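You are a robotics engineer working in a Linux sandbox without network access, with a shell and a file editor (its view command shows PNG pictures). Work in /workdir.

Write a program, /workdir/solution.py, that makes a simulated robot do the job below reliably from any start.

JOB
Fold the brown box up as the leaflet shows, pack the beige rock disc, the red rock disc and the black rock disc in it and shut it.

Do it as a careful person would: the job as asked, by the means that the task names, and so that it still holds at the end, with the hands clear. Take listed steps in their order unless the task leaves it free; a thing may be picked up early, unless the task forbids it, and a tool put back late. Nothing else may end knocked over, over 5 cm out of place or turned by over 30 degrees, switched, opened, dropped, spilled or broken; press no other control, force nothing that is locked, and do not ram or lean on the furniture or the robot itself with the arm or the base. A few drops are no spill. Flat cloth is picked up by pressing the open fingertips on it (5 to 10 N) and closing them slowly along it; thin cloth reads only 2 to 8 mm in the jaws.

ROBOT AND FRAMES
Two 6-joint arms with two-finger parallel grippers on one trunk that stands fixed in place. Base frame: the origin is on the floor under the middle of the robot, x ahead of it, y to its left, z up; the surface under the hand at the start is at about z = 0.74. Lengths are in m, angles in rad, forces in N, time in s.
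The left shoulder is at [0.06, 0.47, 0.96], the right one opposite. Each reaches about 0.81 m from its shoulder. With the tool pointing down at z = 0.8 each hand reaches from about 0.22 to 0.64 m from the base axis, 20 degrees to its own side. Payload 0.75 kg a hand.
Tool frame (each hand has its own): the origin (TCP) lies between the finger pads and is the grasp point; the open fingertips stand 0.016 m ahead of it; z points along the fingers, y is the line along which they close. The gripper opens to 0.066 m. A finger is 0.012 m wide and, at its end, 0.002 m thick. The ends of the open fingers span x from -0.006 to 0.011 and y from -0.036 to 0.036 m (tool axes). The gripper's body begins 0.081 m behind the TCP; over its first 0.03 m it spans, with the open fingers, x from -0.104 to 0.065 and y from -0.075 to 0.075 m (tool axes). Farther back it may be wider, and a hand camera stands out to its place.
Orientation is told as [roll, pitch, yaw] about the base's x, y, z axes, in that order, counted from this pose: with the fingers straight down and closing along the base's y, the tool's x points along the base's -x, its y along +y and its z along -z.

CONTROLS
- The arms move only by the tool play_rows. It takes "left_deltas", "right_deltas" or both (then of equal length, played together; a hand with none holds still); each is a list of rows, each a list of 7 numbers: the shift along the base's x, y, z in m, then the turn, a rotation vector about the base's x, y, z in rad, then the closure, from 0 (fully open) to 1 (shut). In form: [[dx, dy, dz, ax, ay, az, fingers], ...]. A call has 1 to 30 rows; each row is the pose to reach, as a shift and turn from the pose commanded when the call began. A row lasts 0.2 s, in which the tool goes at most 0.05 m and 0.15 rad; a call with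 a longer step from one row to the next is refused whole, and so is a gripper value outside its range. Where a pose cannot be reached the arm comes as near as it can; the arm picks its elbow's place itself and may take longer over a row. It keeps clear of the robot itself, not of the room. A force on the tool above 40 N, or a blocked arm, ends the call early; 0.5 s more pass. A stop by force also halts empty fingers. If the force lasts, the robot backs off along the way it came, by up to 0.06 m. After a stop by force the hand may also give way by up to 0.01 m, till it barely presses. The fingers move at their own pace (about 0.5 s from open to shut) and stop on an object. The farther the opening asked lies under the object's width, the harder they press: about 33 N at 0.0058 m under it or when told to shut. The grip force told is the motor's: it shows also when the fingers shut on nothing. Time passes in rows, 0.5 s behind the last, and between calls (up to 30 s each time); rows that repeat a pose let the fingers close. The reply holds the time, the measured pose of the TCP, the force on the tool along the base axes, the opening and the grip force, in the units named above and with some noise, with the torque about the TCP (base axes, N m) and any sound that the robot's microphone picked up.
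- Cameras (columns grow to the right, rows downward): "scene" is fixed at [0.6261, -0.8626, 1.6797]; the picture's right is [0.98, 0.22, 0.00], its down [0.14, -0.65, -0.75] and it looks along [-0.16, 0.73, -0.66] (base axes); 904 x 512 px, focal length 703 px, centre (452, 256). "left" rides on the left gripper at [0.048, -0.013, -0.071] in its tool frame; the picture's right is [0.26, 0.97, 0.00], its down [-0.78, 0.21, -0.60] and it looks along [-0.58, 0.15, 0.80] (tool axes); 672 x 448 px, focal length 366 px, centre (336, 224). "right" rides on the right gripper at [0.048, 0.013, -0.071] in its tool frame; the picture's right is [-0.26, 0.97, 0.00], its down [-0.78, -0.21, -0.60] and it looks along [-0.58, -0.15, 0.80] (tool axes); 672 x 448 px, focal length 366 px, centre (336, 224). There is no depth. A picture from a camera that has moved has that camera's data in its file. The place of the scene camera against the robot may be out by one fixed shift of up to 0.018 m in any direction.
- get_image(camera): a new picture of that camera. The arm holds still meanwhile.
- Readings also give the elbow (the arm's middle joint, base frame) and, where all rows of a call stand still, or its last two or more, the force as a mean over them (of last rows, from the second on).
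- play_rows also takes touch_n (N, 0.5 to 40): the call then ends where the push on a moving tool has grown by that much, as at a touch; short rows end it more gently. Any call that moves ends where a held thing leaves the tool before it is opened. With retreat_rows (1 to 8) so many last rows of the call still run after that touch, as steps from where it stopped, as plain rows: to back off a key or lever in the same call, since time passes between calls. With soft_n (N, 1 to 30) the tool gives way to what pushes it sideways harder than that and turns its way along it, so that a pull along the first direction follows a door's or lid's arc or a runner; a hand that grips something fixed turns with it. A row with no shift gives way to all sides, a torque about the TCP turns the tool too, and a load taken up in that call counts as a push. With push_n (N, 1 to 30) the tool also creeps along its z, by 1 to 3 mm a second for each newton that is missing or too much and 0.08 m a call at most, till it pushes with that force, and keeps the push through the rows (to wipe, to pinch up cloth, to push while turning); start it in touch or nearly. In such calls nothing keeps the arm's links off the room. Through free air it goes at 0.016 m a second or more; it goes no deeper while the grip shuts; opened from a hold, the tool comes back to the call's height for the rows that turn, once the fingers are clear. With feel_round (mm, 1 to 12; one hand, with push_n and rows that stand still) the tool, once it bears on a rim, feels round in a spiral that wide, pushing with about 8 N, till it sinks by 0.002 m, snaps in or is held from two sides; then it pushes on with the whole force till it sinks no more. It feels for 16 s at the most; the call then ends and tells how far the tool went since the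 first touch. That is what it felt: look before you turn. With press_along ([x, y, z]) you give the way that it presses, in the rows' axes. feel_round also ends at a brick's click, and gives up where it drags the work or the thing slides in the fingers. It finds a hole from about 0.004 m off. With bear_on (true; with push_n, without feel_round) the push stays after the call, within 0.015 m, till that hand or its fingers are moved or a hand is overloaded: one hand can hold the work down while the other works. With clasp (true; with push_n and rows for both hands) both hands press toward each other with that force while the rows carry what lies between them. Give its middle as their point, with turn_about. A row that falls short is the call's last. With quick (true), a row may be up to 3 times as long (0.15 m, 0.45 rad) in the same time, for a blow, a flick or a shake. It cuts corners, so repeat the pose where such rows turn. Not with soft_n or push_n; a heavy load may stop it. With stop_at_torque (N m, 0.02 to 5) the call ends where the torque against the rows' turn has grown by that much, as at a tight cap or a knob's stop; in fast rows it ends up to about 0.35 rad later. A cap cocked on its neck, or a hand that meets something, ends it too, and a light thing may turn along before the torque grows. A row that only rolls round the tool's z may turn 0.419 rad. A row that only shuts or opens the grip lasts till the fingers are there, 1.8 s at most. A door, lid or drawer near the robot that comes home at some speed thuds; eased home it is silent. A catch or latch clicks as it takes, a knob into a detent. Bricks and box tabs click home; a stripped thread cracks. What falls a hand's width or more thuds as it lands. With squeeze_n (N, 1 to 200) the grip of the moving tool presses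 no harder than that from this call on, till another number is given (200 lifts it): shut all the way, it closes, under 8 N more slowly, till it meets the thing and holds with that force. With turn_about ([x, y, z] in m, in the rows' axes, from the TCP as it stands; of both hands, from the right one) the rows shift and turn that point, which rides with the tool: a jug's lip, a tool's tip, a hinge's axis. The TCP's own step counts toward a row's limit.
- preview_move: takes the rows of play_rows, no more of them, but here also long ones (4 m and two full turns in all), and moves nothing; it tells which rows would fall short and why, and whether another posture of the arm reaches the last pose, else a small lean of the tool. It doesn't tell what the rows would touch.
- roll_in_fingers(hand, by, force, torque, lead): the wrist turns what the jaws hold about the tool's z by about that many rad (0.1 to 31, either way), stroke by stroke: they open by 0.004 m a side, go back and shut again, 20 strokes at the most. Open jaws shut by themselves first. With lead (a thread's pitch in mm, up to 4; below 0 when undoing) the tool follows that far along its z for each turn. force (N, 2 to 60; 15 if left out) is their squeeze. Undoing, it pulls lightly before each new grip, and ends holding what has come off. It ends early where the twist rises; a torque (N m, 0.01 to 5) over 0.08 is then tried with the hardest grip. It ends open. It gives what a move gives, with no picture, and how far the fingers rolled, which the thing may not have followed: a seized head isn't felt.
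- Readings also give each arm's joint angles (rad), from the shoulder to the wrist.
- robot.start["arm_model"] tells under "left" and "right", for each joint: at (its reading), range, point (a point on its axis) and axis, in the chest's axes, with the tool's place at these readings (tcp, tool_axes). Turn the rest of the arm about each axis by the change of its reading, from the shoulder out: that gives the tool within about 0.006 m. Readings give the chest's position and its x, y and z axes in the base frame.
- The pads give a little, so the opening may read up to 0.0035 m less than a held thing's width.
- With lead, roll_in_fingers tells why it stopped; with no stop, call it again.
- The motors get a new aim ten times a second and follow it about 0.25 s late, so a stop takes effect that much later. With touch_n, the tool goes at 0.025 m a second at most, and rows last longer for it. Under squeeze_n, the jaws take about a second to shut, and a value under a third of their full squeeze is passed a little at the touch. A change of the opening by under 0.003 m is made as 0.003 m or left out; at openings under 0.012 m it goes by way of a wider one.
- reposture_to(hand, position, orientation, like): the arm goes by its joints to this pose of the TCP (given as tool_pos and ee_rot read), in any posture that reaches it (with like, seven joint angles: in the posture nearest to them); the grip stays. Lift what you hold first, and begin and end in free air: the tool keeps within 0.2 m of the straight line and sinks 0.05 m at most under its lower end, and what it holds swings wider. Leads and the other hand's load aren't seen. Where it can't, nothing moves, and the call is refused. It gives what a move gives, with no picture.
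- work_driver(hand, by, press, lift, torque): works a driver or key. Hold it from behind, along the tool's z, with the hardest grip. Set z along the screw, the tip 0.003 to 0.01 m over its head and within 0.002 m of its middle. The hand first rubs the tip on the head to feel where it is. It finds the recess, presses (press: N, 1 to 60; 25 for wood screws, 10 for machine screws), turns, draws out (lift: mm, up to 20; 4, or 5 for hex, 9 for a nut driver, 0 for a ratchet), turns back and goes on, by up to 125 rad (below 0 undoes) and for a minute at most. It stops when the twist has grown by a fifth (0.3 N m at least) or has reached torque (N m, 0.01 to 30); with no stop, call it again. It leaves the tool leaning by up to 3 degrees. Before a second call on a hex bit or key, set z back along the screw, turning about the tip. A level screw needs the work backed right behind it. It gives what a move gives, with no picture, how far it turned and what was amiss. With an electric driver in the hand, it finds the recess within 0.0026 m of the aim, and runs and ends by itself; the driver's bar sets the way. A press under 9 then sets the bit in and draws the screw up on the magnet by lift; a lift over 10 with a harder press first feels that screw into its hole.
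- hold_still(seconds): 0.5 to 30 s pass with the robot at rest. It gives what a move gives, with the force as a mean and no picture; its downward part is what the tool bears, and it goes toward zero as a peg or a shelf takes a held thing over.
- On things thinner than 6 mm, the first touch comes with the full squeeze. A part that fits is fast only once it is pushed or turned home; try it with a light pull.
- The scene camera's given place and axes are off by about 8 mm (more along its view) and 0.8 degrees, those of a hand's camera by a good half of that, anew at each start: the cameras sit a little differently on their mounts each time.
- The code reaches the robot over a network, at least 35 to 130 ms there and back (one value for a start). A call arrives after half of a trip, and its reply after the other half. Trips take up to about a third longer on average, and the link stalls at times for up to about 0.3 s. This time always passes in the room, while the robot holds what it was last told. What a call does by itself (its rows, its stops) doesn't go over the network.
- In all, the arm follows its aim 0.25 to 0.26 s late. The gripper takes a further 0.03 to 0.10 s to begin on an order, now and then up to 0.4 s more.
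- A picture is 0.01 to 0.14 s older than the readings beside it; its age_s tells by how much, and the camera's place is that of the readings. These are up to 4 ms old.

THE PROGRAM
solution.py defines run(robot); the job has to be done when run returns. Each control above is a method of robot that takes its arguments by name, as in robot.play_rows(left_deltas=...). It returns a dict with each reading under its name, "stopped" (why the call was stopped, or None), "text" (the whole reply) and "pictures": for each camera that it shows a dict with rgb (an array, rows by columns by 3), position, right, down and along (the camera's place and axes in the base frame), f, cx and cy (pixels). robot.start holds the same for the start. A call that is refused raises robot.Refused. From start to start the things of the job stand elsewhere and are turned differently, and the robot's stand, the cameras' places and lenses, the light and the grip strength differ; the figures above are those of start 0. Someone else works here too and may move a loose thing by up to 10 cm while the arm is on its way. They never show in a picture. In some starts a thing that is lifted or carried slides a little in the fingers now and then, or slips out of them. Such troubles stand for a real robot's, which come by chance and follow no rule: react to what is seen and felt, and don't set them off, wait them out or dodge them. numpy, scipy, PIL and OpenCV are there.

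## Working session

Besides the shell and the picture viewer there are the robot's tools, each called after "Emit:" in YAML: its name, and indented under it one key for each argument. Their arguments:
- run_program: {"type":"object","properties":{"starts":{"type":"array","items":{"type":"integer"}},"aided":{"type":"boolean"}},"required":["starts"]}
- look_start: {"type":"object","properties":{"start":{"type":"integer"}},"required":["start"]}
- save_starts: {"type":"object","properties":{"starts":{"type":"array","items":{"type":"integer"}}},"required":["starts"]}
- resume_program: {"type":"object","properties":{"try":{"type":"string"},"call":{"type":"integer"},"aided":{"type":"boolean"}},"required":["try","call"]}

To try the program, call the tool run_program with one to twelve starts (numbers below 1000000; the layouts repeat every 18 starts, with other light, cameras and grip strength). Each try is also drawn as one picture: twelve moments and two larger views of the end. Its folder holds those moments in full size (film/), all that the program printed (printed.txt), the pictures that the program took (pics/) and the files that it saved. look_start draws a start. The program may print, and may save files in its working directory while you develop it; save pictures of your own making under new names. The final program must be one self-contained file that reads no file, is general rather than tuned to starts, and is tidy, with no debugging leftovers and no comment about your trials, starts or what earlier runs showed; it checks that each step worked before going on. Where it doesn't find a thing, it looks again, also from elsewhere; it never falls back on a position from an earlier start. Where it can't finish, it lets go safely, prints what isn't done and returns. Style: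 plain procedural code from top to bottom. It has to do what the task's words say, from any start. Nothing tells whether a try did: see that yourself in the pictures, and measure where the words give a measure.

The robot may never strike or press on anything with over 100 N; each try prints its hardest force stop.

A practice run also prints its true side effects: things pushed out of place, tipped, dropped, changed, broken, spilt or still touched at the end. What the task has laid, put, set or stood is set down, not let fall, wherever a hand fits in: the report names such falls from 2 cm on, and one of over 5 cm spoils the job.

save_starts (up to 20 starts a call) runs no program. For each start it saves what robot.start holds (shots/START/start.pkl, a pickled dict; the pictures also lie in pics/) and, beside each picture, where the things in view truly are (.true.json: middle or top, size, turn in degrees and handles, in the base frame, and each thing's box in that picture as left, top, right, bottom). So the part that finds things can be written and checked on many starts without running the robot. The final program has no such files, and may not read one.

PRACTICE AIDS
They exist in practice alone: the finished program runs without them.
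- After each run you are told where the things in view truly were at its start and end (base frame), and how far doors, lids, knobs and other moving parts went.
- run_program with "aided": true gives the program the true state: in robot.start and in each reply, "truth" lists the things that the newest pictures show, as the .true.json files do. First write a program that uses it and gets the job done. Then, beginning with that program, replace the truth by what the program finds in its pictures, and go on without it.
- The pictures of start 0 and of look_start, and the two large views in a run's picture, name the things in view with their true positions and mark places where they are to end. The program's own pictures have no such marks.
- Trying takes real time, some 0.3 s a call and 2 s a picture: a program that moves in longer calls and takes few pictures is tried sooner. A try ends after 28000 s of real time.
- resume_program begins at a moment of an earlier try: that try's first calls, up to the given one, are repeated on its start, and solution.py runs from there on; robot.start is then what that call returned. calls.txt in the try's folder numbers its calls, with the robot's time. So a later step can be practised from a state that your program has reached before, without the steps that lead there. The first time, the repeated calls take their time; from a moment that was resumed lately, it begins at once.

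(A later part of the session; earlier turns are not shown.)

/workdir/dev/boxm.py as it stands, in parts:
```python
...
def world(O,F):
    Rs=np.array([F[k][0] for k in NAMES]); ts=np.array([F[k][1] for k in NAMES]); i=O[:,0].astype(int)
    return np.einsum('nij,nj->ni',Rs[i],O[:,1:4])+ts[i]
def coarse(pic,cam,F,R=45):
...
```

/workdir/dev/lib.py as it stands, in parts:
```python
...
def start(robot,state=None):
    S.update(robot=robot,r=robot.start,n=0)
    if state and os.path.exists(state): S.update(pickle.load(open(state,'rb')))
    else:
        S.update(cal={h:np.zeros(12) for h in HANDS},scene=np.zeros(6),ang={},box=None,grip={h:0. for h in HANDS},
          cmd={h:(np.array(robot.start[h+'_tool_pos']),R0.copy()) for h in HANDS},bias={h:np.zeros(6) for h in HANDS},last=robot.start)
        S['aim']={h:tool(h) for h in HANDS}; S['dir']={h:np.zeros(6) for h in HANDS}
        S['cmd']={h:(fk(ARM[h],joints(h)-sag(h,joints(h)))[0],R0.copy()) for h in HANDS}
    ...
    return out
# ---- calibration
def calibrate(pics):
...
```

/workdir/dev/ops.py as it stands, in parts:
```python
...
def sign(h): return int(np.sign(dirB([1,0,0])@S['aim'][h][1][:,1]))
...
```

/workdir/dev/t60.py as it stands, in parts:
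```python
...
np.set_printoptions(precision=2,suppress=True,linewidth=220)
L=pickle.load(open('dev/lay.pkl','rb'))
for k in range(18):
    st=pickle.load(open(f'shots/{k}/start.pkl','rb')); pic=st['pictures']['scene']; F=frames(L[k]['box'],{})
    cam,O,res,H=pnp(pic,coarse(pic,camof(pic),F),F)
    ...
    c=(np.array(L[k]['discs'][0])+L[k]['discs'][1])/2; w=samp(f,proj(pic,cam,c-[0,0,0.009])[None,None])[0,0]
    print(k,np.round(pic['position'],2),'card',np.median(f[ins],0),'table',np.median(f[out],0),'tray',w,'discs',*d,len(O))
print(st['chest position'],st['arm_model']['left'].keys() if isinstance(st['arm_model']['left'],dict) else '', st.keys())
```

```bash
mkdir -p /workdir/src && cd /workdir/src && cat > 0_head.py <<'EOF'
"""Folds the brown mailer box, packs the three rock discs into it and shuts it.

Places on the box are told in its own frame, in mm and degrees: the origin lies on the table under the middle of
the base, X runs to the right side wall and Y toward the lid. A hinge reads 0 when flat and 90 when folded.
Card springs back by about two fifths, so every hinge is bent well past the angle at which it has to stay.
Poses in the base frame are pairs of a position (m) and a rotation matrix.
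"""
import re

import cv2
import numpy as np
from scipy.optimize import least_squares
from scipy.spatial.transform import Rotation

HANDS = ('left', 'right')
OTHER = {'left': 'right', 'right': 'left'}
SIDE = {'left': 1, 'right': -1}
UP = np.array([0., 0., 1.])
TABLE = 0.74
S = {}


class Trouble(Exception):
    """A step did not go as planned."""


# ---------------------------------------------------------------- small geometry

def sin(degrees):
    return np.sin(np.radians(degrees))


def cos(degrees):
    return np.cos(np.radians(degrees))


def unit(v):
    return np.asarray(v, float) / np.linalg.norm(v)


def turn(axis, angle):
    """Rotation by angle (rad) about a unit axis."""
    K = np.array([[0, -axis[2], axis[1]], [axis[2], 0, -axis[0]], [-axis[1], axis[0], 0]])
    return np.eye(3) + np.sin(angle) * K + (1 - np.cos(angle)) * K @ K


def from_rotvec(w):
    return Rotation.from_rotvec(w).as_matrix()


def to_rotvec(R):
    return Rotation.from_matrix(R).as_rotvec()


def axes(z, y):
    """Tool axes with the fingers along z that close along y."""
    z = unit(z)
    y = unit(np.asarray(y, float) - z * np.dot(y, z))
    return np.c_[np.cross(y, z), y, z]


def heading(azimuth):
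    return np.array([cos(azimuth), sin(azimuth), 0])


def lean(azimuth, tilt):
    """Direction of fingers that point down, with their tips swung out toward the azimuth."""
    return heading(azimuth) * sin(tilt) - UP * cos(tilt)


def blend(keys, steps):
    """Straight runs through the key rows, in which no column changes by more than its step."""
    keys = np.array(keys, float)
    rows = [keys[0]]
    for a, b in zip(keys[:-1], keys[1:]):
        n = max(1, int(np.ceil((abs(b - a) / steps).max() - 1e-9)))
        rows += [a + (b - a) * k / n for k in range(1, n + 1)]
    return rows


def between(a, b, step, swing=0.09):
    """Poses on the straight way from a (left out) to b."""
    d, w = b[0] - a[0], to_rotvec(b[1] @ a[1].T)
    n = int(max(1, np.ceil(np.linalg.norm(d) / step), np.ceil(np.linalg.norm(w) / swing)))
    return [(a[0] + d * k / n, from_rotvec(w * k / n) @ a[1]) for k in range(1, n + 1)]


def shifted(pose, by):
    return pose[0] + by, pose[1]


EOF
cat > 1_arm.py <<'EOF'
# ---------------------------------------------------------------- the arms

DOWN = np.diag([-1., 1., -1.])
TOOL_AT_ZERO = np.array([[0, 0, 1.], [0, 1, 0], [-1, 0, 0]])
JOINT_ZERO = np.array([0, 0, np.pi / 2, 0, 0, 0])
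JOINT_RANGE = np.array([[-3.05, 3.05], [-1.815, 1.2217], [0.035, 3.106], [-3.05, 3.05], [-1.8326, 2.199], [-3.05, 3.05]])
JOINT_POINTS = np.array([[0.06, 0.47, 0.912], [0.06, 0.47, 0.96], [0.1196, 0.47, 1.26], [0.3196, 0.47, 1.26],
                         [0.4195, 0.47, 1.26], [0.5242, 0.47, 1.26], [0.6193, 0.47, 1.26]])
FRICTION = np.array([2, 13.5, 5.5, 2.5, 2.5, 2]) * 1e-3     # rad by which each joint trails its command
GIVE = np.array([0, 3, 1.8, 12, 6, 70]) * 1e-3              # rad of sag for each N m of the arm's weight
STIFFNESS = np.array([57, 265, 227, 50, 55, 25.])           # N m / rad
TIP = np.array([0.003, 0, 0.016])
OPEN = 66.
PARK = {'left': (np.array([0.33, 0.38, 1.05]), DOWN), 'right': (np.array([0.33, -0.38, 1.05]), DOWN)}

# The hand as corner points and as balls (x, y, distance behind the fingertips[, radius]).
HULL = np.array([(a * (0.008 + 0.022 * k), b * (0.021 + 0.029 * k), 0.095 * k)
                 for k in np.linspace(0, 1, 9) for a in (1, -1) for b in (1, -1)]
                + [(x, y, d) for d in (0.092, 0.116) for x in (0.018, -0.018) for y in np.linspace(-0.072, 0.072, 5)]
                + [(-0.103, y, d) for y in (-0.024, 0.024) for d in (0.124, 0.15)]
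                + [(0.054, y, d) for y in (-0.02, 0.02) for d in (0.094, 0.12)])
BALLS = np.array([(0, b * y, d, r) for b in (1, -1) for y, d, r in ((0.033, 0.003, 0.004), (0.036, 0.03, 0.013))]
                 + [(x, y, 0.062, 0.015) for y in (0.04, -0.04) for x in (-0.013, 0.013)]
                 + [(x, y, 0.11, 0.018) for x in (-0.012, 0.012) for y in (-0.06, -0.02, 0.02, 0.06)]
                 + [(-0.085, 0, 0.135, 0.036), (-0.05, 0, 0.15, 0.025), (0.05, 0, 0.1, 0.022), (0, 0, 0.15, 0.036),
                    (0, 0, 0.18, 0.04), (0, 0, 0.216, 0.045)])


def forward(hand, q):
    """TCP position and axes, and a point on and the direction of each joint's axis."""
    s = SIDE[hand]
    home = JOINT_POINTS * [1, s, 1]
    R, t, points, directions = np.eye(3), np.zeros(3), [], []
    for point, axis, angle in zip(home, ([0, 0, -s], [0, 1, 0], [0, 1, 0], [-s, 0, 0], [0, 1, 0], [-s, 0, 0]),
                                  q - JOINT_ZERO):
        points.append(R @ point + t)
        directions.append(R @ axis)
        Q = turn(directions[-1], angle)
        R, t = Q @ R, Q @ (t - points[-1]) + points[-1]
    return R @ home[6] + t, R @ TOOL_AT_ZERO, np.array(points), np.array(directions)


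def inverse(hand, pose):
    """Joint angles for a TCP pose, and the least reserve to a limit (below 0: out of reach)."""
    s = SIDE[hand]
    upper, fore, offset = 0.30586, 0.2999, np.arctan2(0.0596, 0.3)
    wrist = pose[0] - 0.1998 * pose[1][:, 2] - JOINT_POINTS[1] * [1, s, 1]
    azimuth, span = np.arctan2(wrist[1], wrist[0]), np.linalg.norm(wrist)
    d = np.clip(span, 0.05, upper + fore - 1e-4)
    shoulder = (np.pi / 2 - np.arctan2(wrist[2], np.hypot(*wrist[:2])) - offset
                - np.arccos((upper ** 2 + d ** 2 - fore ** 2) / (2 * upper * d)))
    elbow = np.pi + offset - np.arccos((upper ** 2 + fore ** 2 - d ** 2) / (2 * upper * fore))
    M = (turn(UP, azimuth) @ turn([0, 1, 0], shoulder + elbow - np.pi / 2)).T @ pose[1] @ TOOL_AT_ZERO.T
    q = np.array([-s * azimuth, shoulder, elbow, -s * np.arctan2(M[1, 0], -M[2, 0]),
                  np.arccos(np.clip(M[0, 0], -1, 1)), -s * np.arctan2(M[0, 1], M[0, 2])])
    return q, min((q - JOINT_RANGE[:, 0]).min(), (JOINT_RANGE[:, 1] - q).min(), (upper + fore - span) * 10)


def sag(hand, q):
    """How far the arm's weight bends each joint."""
    _, R, P, A = forward(hand, q)
    masses = ((1, 0.79, 0.3 * P[1] + 0.7 * P[2]), (2, 0.32, 0.45 * P[2] + 0.55 * P[3]), (3, 0.41, (P[3] + P[4]) / 2),
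              (4, 0.115, P[4] + 0.047 * R[:, 2]), (5, 0.6, P[4] + 0.11 * R[:, 2] - 0.01 * R[:, 0]))
    torque = np.zeros(6)
    for j, mass, centre in masses:
        torque[:j + 1] += (np.cross(centre - P[:j + 1], -9.81 * mass * UP) * A[:j + 1]).sum(1)
    return torque * GIVE


def joints(hand):
    return np.array(S['reading'][hand + '_joint angles'])[[0, 1, 3, 4, 5, 6]]


def tool(hand):
    """Where the hand truly is."""
    return forward(hand, joints(hand) + S['calibration'][hand][:6])[:2]


def opening(hand):
    return S['reading'][hand + '_grip_width'] * 1e3


def on_hand(pose, points):
    return pose[0] + np.c_[points[:, :2], TIP[2] - points[:, 2]] @ pose[1].T


def arm_balls(hand, pose):
    P = forward(hand, inverse(hand, pose)[0])[2]
    forearm = P[4] + (P[2] - P[4]) * np.array([[0.25], [0.5], [0.75], [1]])
    return np.vstack([on_hand(pose, BALLS), forearm]), np.r_[BALLS[:, 3], [0.04] * 4]


def gap(hand, pose, other_pose):
    """Free space between the two arms."""
    (a, ra), (b, rb) = arm_balls(hand, pose), arm_balls(OTHER[hand], other_pose)
    return (np.linalg.norm(a[:, None] - b, axis=2) - ra[:, None] - rb).min()


def reserves(hand, pose):
    """Distance of a pose from the joint limits, the stretched wrist and the robot's own deck; 1 is plenty."""
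    q, limit = inverse(hand, pose)
    P = on_hand(pose, HULL)
    off_deck = np.maximum(np.maximum(0.780 - P[:, 2], P[:, 2] - 0.837), 0)
    return limit / 0.06, (q[4] - 0.12) / 0.15, (2.7 - abs(q[3])) / 0.3, (P[:, 0] + 5 * off_deck - 0.1786).min() / 0.012


def room(hand, pose):
    return min(*reserves(hand, pose), 0.3 + gap(hand, pose, S['aim'][OTHER[hand]]) / 0.025)


EOF
cat > 2_box.py <<'EOF'
# ---------------------------------------------------------------- the box

CARD = 2.6
HALF = CARD / 2
RIM = 45.8


def make_panels():
    """For each panel of the flat blank: its parent, a point on its hinge, the hinge's axis and its outline."""
    def mirrored(half):
        return half + [(-x, y) for x, y in half[::-1]]

    panels = {
        'base': (None, (0, 0), (1, 0), mirrored([(96.5, -61.5), (96.5, 61.5)])),
        'front': ('base', (0, -61.5), (-1, 0), mirrored([(97.8, -104.7), (97.8, -64), (96.5, -61.5)])),
        'top': ('front', (0, -104.7), (-1, 0), mirrored([(94.5, -111.4), (94.5, -104.7)])),
        'inner': ('top', (0, -111.4), (-1, 0),
                  mirrored([(36.5, -153), (37.5, -155.6), (69, -155.6), (70, -152.9), (92.3, -152.9), (94.5, -111.4)])),
        'back': ('base', (0, 61.5), (1, 0), mirrored([(96.5, 61.5), (96.5, 104.7)])),
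        'lid': ('back', (0, 104.7), (1, 0), mirrored([(92.6, 104.7), (92.6, 218.1)])),
        'flap': ('lid', (0, 218), (1, 0), mirrored([(86.8, 218.1), (75.6, 252.5)]))}
    for side, s in (('right', 1), ('left', -1)):
        for name, parent, point, axis, outline in (
                (side, 'base', (s * 96.5, 0), (0, -s), [(96.5, -58.3), (139.8, -58.3), (139.8, 58.3), (96.5, 58.3)]),
                (side + ' front ear', side, (0, -58.3), (-1, 0),
                 [(99.6, -114), (128, -114), (138, -94.5), (138, -58.3), (99.6, -58.3)]),
                (side + ' back ear', side, (0, 58.3), (1, 0),
                 [(99.4, 58.3), (138, 58.3), (138, 89), (127.7, 108.7), (99.4, 108.7)]),
                (side + ' wing', 'lid', (s * 92, 0), (0, -s),
                 [(92.6, 110.9), (99, 112.2), (106, 117), (113, 124.5), (120, 135), (126.9, 148.8), (126.9, 197.7),
                  (92.6, 211.4)])):
            panels[name] = (parent, point, axis, [(s * x, y) for x, y in outline][::s])
    return {name: (parent, np.r_[point, 0.], np.r_[axis, 0.], np.array(outline, float))
            for name, (parent, point, axis, outline) in panels.items()}


PANELS = make_panels()
NAMES = list(PANELS)
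SLOTS = [np.array([(s * x, y) for x, y in ((35, -57.2), (35, -52.8), (71.5, -52.8), (71.5, -57.2))][::s]) for s in (1, -1)]


def folded(folds):
    """Each panel's rotation and shift from the flat blank to the box frame."""
    frames = {'base': (np.eye(3), UP * HALF)}
    for name, (parent, point, axis, _) in PANELS.items():
        if parent:
            (R, t), Q = frames[parent], turn(axis, np.radians(folds.get(name, 0)))
            frames[name] = (R @ Q, t + R @ (point - Q @ point))
    return frames


def box_axes(place=None):
    return turn(UP, (S['place'] if place is None else place)[2])


def from_box(points, place=None):
    place = S['place'] if place is None else place
    return np.asarray(points, float) @ box_axes(place).T * 1e-3 + [place[0], place[1], TABLE]


def to_box(points):
    return (points - from_box([0, 0, 0])) @ box_axes() * 1e3


def at(point, R, finger=0.):
    """Hand pose with a fingertip, so far along the tool's y, on a point of the box frame; R in the box's axes."""
    R = box_axes() @ R
    return from_box(point) - R @ (TIP + [0, finger * 1e-3, 0]), R


def on_panel(name, folds, point, z, y):
    """Like at(), with the point and the tool's axes told on the flat blank and carried along with a panel."""
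    R, t = folded(folds)[name]
    return at(R @ point + t, axes(R @ z, R @ y))


def tip(hand, finger=0.):
    p, R = tool(hand)
    return to_box(p + R @ (TIP + [0, finger * 1e-3, 0]))


EOF
cat > 3_sight.py <<'EOF'
# ---------------------------------------------------------------- seeing the box

def make_edges(step=4.):
    """Points on the cut edges: panel, place, outward normal and direction on the flat blank."""
    rows = []
    for index, (name, (_, _, _, outline)) in enumerate(PANELS.items()):
        others = [p[3].astype('f4') for other, p in PANELS.items() if other != name]
        for ring in [outline] + (SLOTS if name == 'base' else []):
            for a, b in zip(ring, np.roll(ring, -1, 0)):
                n, d = int(np.linalg.norm(b - a) / step), unit(b - a)
                for u in (np.arange(n) + 0.5) / n if n > 1 else []:
                    p, normal = a + (b - a) * u, np.array([d[1], -d[0]])
                    hinge = any(cv2.pointPolygonTest(o, tuple(p + 0.7 * normal), False) >= 0 for o in others)
                    rows.append(np.r_[index, p, 0, normal, 0, d, 0, not hinge])
    return np.array(rows)


EDGES = make_edges()


def prepared(shot, name):
    """Adds colour maps, measured against the green table so that light and colour cast drop out."""
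    rgb = cv2.GaussianBlur(shot['rgb'].astype('f4'), (0, 0), 0.7) + 6
    red, warm, bright = np.log(rgb[..., 0] / rgb[..., 1]), np.log(rgb[..., 1] / rgb[..., 2]), rgb.mean(2)
    green = (red < -0.03) & (warm > 0) & (bright > 70)
    if green.mean() > (0.2 if name in S['green'] else 0.01):
        counts, bins = np.histogram(red[green], np.arange(-0.5, 0, 0.01))
        green &= abs(red - bins[np.argmax(counts)]) < 0.04
        S['green'][name] = [np.median(m[green]) for m in (red, warm, bright)]
    red0, warm0, bright0 = S['green'].get(name, S['green']['scene'])
    red, warm, bright = red - red0, warm - warm0, bright / bright0
    table = (red - 0.5 * warm < 0.085) & (red < 0.12) & (warm > -0.1) & (bright > 0.3)
    card = (red > 0.2) & (red + warm > 0.3) & (bright > 0.25)
    return dict(shot, name=name, red=red, warm=warm, bright=bright, table=table.astype('f4'), card=card.astype('f4'),
                told=(np.array(shot['position'], float),
                      Rotation.from_matrix(np.array([shot['right'], shot['down'], shot['along']]).T).as_matrix()))


def camera(pic, calibration=None):
    """True position and axes of a picture's camera."""
    x = S['calibration'][pic['name']] if calibration is None else calibration
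    if pic['name'] == 'scene':
        return pic['told'][0] + x[:3], from_rotvec(x[3:]) @ pic['told'][1]
    p0, R0 = forward(pic['name'], pic['joints'])[:2]
    p, R = forward(pic['name'], pic['joints'] + x[:6])[:2]
    return p + R @ (R0.T @ (pic['told'][0] - p0) + x[6:9]), R @ from_rotvec(x[9:]) @ R0.T @ pic['told'][1]


def project(pic, cam, points):
    Q = (points - cam[0]) @ cam[1]
    return Q[..., :2] / np.maximum(Q[..., 2:], 0.01) * pic['f'] + [pic['cx'] - 0.5, pic['cy'] - 0.5]


def sample(image, pixels):
    pixels = pixels.astype('f4').reshape(len(pixels), -1, 2)
    return cv2.remap(image, pixels[..., 0], pixels[..., 1], cv2.INTER_LINEAR)


def silhouette(pic, cam, place, frames):
    mask = np.zeros(pic['red'].shape, np.uint8)

    def fill(name, ring, z, value):
        points = from_box(np.c_[ring, np.full(len(ring), z)] @ frames[name][0].T + frames[name][1], place)
        cv2.fillPoly(mask, [np.round(np.clip(project(pic, cam, points), -4000, 4000) * 8).astype('i4')], value, shift=3)

    for name, panel in PANELS.items():
        for z in (HALF, 0, -HALF):
            fill(name, panel[3], z, 1)
        for slot in SLOTS if name == 'base' else []:
            fill(name, slot, 0, 0)
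    return mask


def carried(index, points, frames, shift=1):
    """Points (or, without shift, directions) of the flat blank, carried to the box frame by their panels."""
    index = index.astype(int)
    R, t = (np.array([frames[name][k] for name in NAMES]) for k in (0, 1))
    return np.einsum('nij,nj->ni', R[index], points) + shift * t[index]


def outline(pic, cam, place, folds):
    """Edge points that should stand out against the table: panel, place on the blank, pixel, outward direction."""
    frames, index = folded(folds), EDGES[:, 0]
    eye = (cam[0] - from_box([0, 0, 0], place)) @ box_axes(place) * 1e3
    view = np.array([(eye - frames[name][1]) @ frames[name][0] for name in NAMES])[index.astype(int)] - EDGES[:, 1:4]
    face = np.sign(view[:, 2])
    points = EDGES[:, 1:4] + UP * (HALF * face * np.where((view * EDGES[:, 4:7]).sum(1) > 0, -1, 1))[:, None]
    world, ahead = (from_box(carried(index, points + k * EDGES[:, 7:10], frames), place) for k in (0, 1))
    pixels = project(pic, cam, world)
    normal = (project(pic, cam, ahead) - pixels)[:, ::-1] * [-1, 1] * face[:, None]
    normal /= np.linalg.norm(normal, axis=1)[:, None] + 1e-9
    covered = sample(silhouette(pic, cam, place, frames).astype('f4'),
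                     pixels[:, None] + normal[:, None] * np.array([[-2], [2.2], [3.5]])) > 0.5
    keep = covered[:, 0] & ~covered[:, 1:].any(1) & ((world - cam[0]) @ cam[1][:, 2] > 0.03)
    return index[keep], points[keep], pixels[keep], normal[keep]


def matched(pic, cam, place, folds, reach):
    """Outline points, each with the line across the picture on which card really gives way to table near it."""
    index, points, pixels, normal = outline(pic, cam, place, folds)
    if not len(index):
        return index, points, normal, index
    s = np.arange(-reach - 3, reach + 3.1, 0.5)
    red, card, table = (sample(pic[k], pixels[:, None] + normal[:, None] * s[:, None]) for k in ('red', 'card', 'table'))
    drop = (red[:, :-10] - red[:, 10:]) * (card[:, :-10] > 0.5) * (table[:, 10:] > 0.5)
    sharp = (red[:, 3:-7] - red[:, 7:-3]) * (drop > 0.15) * (1 - 0.3 * abs(s[5:-5]) / (reach + 3))
    first, rows = np.argmax(sharp, 1), np.arange(len(index))
    window = red[rows[:, None], first[:, None] + np.arange(11)]
    share = np.clip((window - window[:, -1:]) / np.maximum(window[:, :1] - window[:, -1:], 1e-3), 0, 1)
    level = (pixels * normal).sum(1) + s[first] + 0.5 * (share.sum(1) - 0.5)
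    good = sharp[rows, first] > 0.05
    return index[good], points[good], normal[good], level[good]


def misfit(pic, cam, place, frames, match):
    index, points, normal, level = match
    return (project(pic, cam, from_box(carried(index, points, frames), place)) * normal).sum(1) - level


def descend(residuals, x, prior, spread, tolerance, rounds=3):
    """Robust Gauss-Newton steps; returns the parameters, their information matrix and the residuals."""
    for _ in range(rounds):
        r = residuals(x)
        J = np.array([(residuals(x + d) - r) for d in np.diag(spread * 1e-3)]).T / (spread * 1e-3)
        weight = 1 / (1 + (r / tolerance) ** 2)
        information = J.T @ (J * weight[:, None])
        x = x - np.linalg.solve(information + np.diag(spread ** -2.), J.T @ (weight * r) + (x - prior) / spread ** 2)
    return x, information, residuals(x)


def place_camera(pic):
    """Where a camera must stand to see the flat blank as it does, with the information matrix; None if unclear."""
    cam, frames = camera(pic), folded({})
    _, _, pixels, normal = outline(pic, cam, S['place'], {})
    if len(pixels) < 60:
        return None
    nods = np.radians(np.arange(-9, 9.1, 0.75))
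    turns = from_rotvec([(a, b, c) for a in nods for b in nods for c in nods[::4]])
    centre, score = [pic['cx'] - 0.5, pic['cy'] - 0.5], 0
    for side in (-1, 1):
        rays = np.c_[(pixels + 6 * side * normal - centre) / pic['f'], np.ones(len(pixels))][::2] @ turns
        score -= side * sample(pic['card'] - pic['table'], rays[..., :2] / rays[..., 2:] * pic['f'] + centre).sum(1)
    first, x = cam[1] @ turns[np.argmax(score)], np.zeros(6)

    def moved(x):
        return cam[0] + x[:3], from_rotvec(x[3:]) @ first

    for reach in (12, 8, 5, 3, 2, 2):
        match = matched(pic, moved(x), S['place'], {}, reach)
        if len(match[0]) < 60:
            return None
        x, information, r = descend(lambda x: misfit(pic, moved(x), S['place'], frames, match), x, x,
                                    np.repeat([0.01, 0.03], 3) / np.sqrt(reach), 0.3 * reach)
    return (moved(x), information) if np.median(abs(r)) < 0.5 else None


def calibrate(pics):
    """Finds the joints' offsets, the cameras' true places and the blank's place from pictures of the flat blank."""
    views = []
    for pic in pics:
        found = place_camera(pic)
        if found:
            doubt = np.linalg.inv(found[1]) + np.diag(np.repeat([0.0004, 0.0015], 3) ** 2)
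            views.append((pic, found[0], np.linalg.cholesky(np.linalg.inv(doubt)).T))
    if any(sum(view[0]['name'] == name for view in views) < n for name, n in (('left', 4), ('right', 4), ('scene', 1))):
        raise Trouble('too few clear views of the blank')
    spread = np.r_[[0.03, 0.015, 0.02, 0.05, 0.03, 0.04, 0.004, 0.004, 0.004, 0.007, 0.007, 0.002] * 2,
                   [0.02] * 3, [0.015] * 3, 1, 1, 1]
    origin = from_box([0, 0, 0])

    def parts(x):
        return {'left': x[:12], 'right': x[12:24], 'scene': x[24:30]}

    def residuals(x):
        Q, out = turn(UP, x[32]), []
        for pic, seen, weight in views:
            p, R = camera(pic, parts(x)[pic['name']])
            out.append(weight @ np.r_[(p - origin - [x[30], x[31], 0]) @ Q + origin - seen[0], to_rotvec(Q.T @ R @ seen[1].T)])
        return np.r_[np.concatenate(out), x / spread]

    x = least_squares(residuals, np.zeros(33), loss='soft_l1', f_scale=2, x_scale=spread).x
    if np.sqrt(np.mean(residuals(x)[:-33] ** 2)) > 2.5:
        raise Trouble('the views of the blank do not agree')
    S['calibration'], S['place'] = parts(x), S['place'] + x[30:]


MAP_CORNER, MAP_CELL, MAP_SIZE = np.array([0., -0.5]), 0.004, (225, 300)


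def from_above(pic, image, height=0.):
    """A picture's map laid out on a level over the table, with rows along the base's x."""
    cells = np.moveaxis(np.indices(MAP_SIZE), 0, -1) * MAP_CELL + MAP_CORNER
    return sample(image, project(pic, camera(pic), np.dstack([cells, np.full(MAP_SIZE, TABLE + height)])))


def footprint(names, place, shape=MAP_SIZE, corner=MAP_CORNER):
    mask = np.zeros(shape, np.uint8)
    for name in names:
        ring = PANELS[name][3]
        cells = (from_box(np.c_[ring, np.zeros(len(ring))], place)[:, :2] - corner) / MAP_CELL
        cv2.fillPoly(mask, [np.round(cells[:, ::-1] * 8).astype('i4')], 1, shift=3)
    return mask


def search_blank(pic):
    """Looks for the flat blank all over the table; returns how well it fits (1 at best) and its place."""
    card, table = from_above(pic, pic['card']), from_above(pic, pic['table'])
    found = []
    for yaw in np.radians(np.arange(-180, 180, 3)):
        inside = footprint(NAMES, [0, 0, yaw], (151, 151), -75 * MAP_CELL).astype('f4')
        around = cv2.dilate(inside, np.ones((11, 11))) - inside
        score = cv2.filter2D(card - table, -1, inside / inside.sum(), borderType=cv2.BORDER_CONSTANT)
        score += cv2.filter2D(table - card, -1, around / around.sum(), borderType=cv2.BORDER_CONSTANT)
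        found.append((score.max() / 2, *(np.unravel_index(score.argmax(), MAP_SIZE) * np.array(MAP_CELL) + MAP_CORNER), yaw))
    score, *place = max(found)
    return score, np.array(place)


EOF
cd /workdir; cat > dev/build.py <<'EOF'
import glob,sys
src=''.join(open(f).read() for f in sorted(glob.glob('/workdir/src/[0-9]_*.py')))
open('/workdir/dev/sol.py','w').write(src)
if len(sys.argv)>1:
    tail='' if sys.argv[1]=='final' else '\n\n'+open('/workdir/dev/tail.py').read()+'\n'+'\n'.join(sys.argv[2:])+'\n'
    open('/workdir/solution.py','w').write(src.rstrip('\n')+'\n'+tail)
EOF
python3 dev/build.py; cat > dev/t61.py <<'EOF'
import sys,pickle,time; sys.path.insert(0,'dev')
from sol import *
np.set_printoptions(precision=3,suppress=True,linewidth=220)
L=pickle.load(open('dev/lay.pkl','rb')); ims=[]; maps={}
for k in range(18):
    S.update(green={},calibration={'scene':np.zeros(6)})
    st=pickle.load(open(f'shots/{k}/start.pkl','rb')); pic=prepared(st['pictures']['scene'],'scene'); t=time.time()
    sc,p=search_blank(pic); t1=time.time()-t; S['place']=L[k]['box']; f=place_camera(pic)
    print(k,round(sc,2),(p-L[k]['box'])*[1e3,1e3,57.3],round(t1,2),f is not None)
    S['calibration']['scene']=np.r_[f[0][0]-pic['told'][0],to_rotvec(f[0][1]@pic['told'][1].T)]
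    im=np.dstack([from_above(pic,pic['rgb'][...,c].astype('f4')) for c in (2,1,0)]); tb=from_above(pic,pic['table']); cd=from_above(pic,pic['card']); maps[k]=(tb,cd,im.copy())
    im[...,1]+=50*tb; im[...,2]+=60*cd
    for pl,col in (([0.368,0.13,np.radians(-32)],(255,0,0)),([0.335,0.08,np.radians(-35)],(0,255,255))):
        m=footprint(NAMES,pl); im[(m-cv2.erode(m,np.ones((3,3))))>0]=col
    im=np.clip(im,0,255).astype('u1')[20:200,40:250][::-1,::-1].copy(); im=cv2.resize(im,None,fx=1.2,fy=1.2); cv2.putText(im,str(k),(3,15),0,.5,(0,0,255),2); ims.append(im)
cv2.imwrite('v/m.png',np.vstack([np.hstack(ims[i:i+6]) for i in (0,6,12)])); pickle.dump(maps,open('dev/maps.pkl','wb'))
EOF
python3 dev/t61.py
```

```text
0 0.79 [-9.  9.  0.] 0.93 True
1 0.77 [-32.  33.   0.] 0.91 True
2 0.85 [-14.  12.   0.] 0.91 True
3 0.75 [-1. 37. -2.] 0.92 True
4 0.8 [ 2. 13.  0.] 1.02 True
5 0.9 [-11.  12.   0.] 0.92 True
6 0.87 [-2.  8.  1.] 0.91 True
7 0.89 [-22.  25.  -1.] 0.94 True
8 0.86 [-21. -11.   0.] 1.01 True
9 0.68 [-14.  29.   0.] 1.03 True
10 0.85 [ 8. 27. -1.] 0.92 True
11 0.94 [-12.   2.   1.] 0.94 True
12 0.69 [-26.  22.   1.] 0.95 True
13 0.76 [-6. 20.  1.] 0.92 True
14 0.82 [-17.  -7.  -1.] 0.92 True
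15 0.82 [-21.  20.   2.] 0.93 True
16 0.81 [20. 31.  0.] 0.93 True
17 0.86 [ 5.  4. -1.] 0.93 True
```

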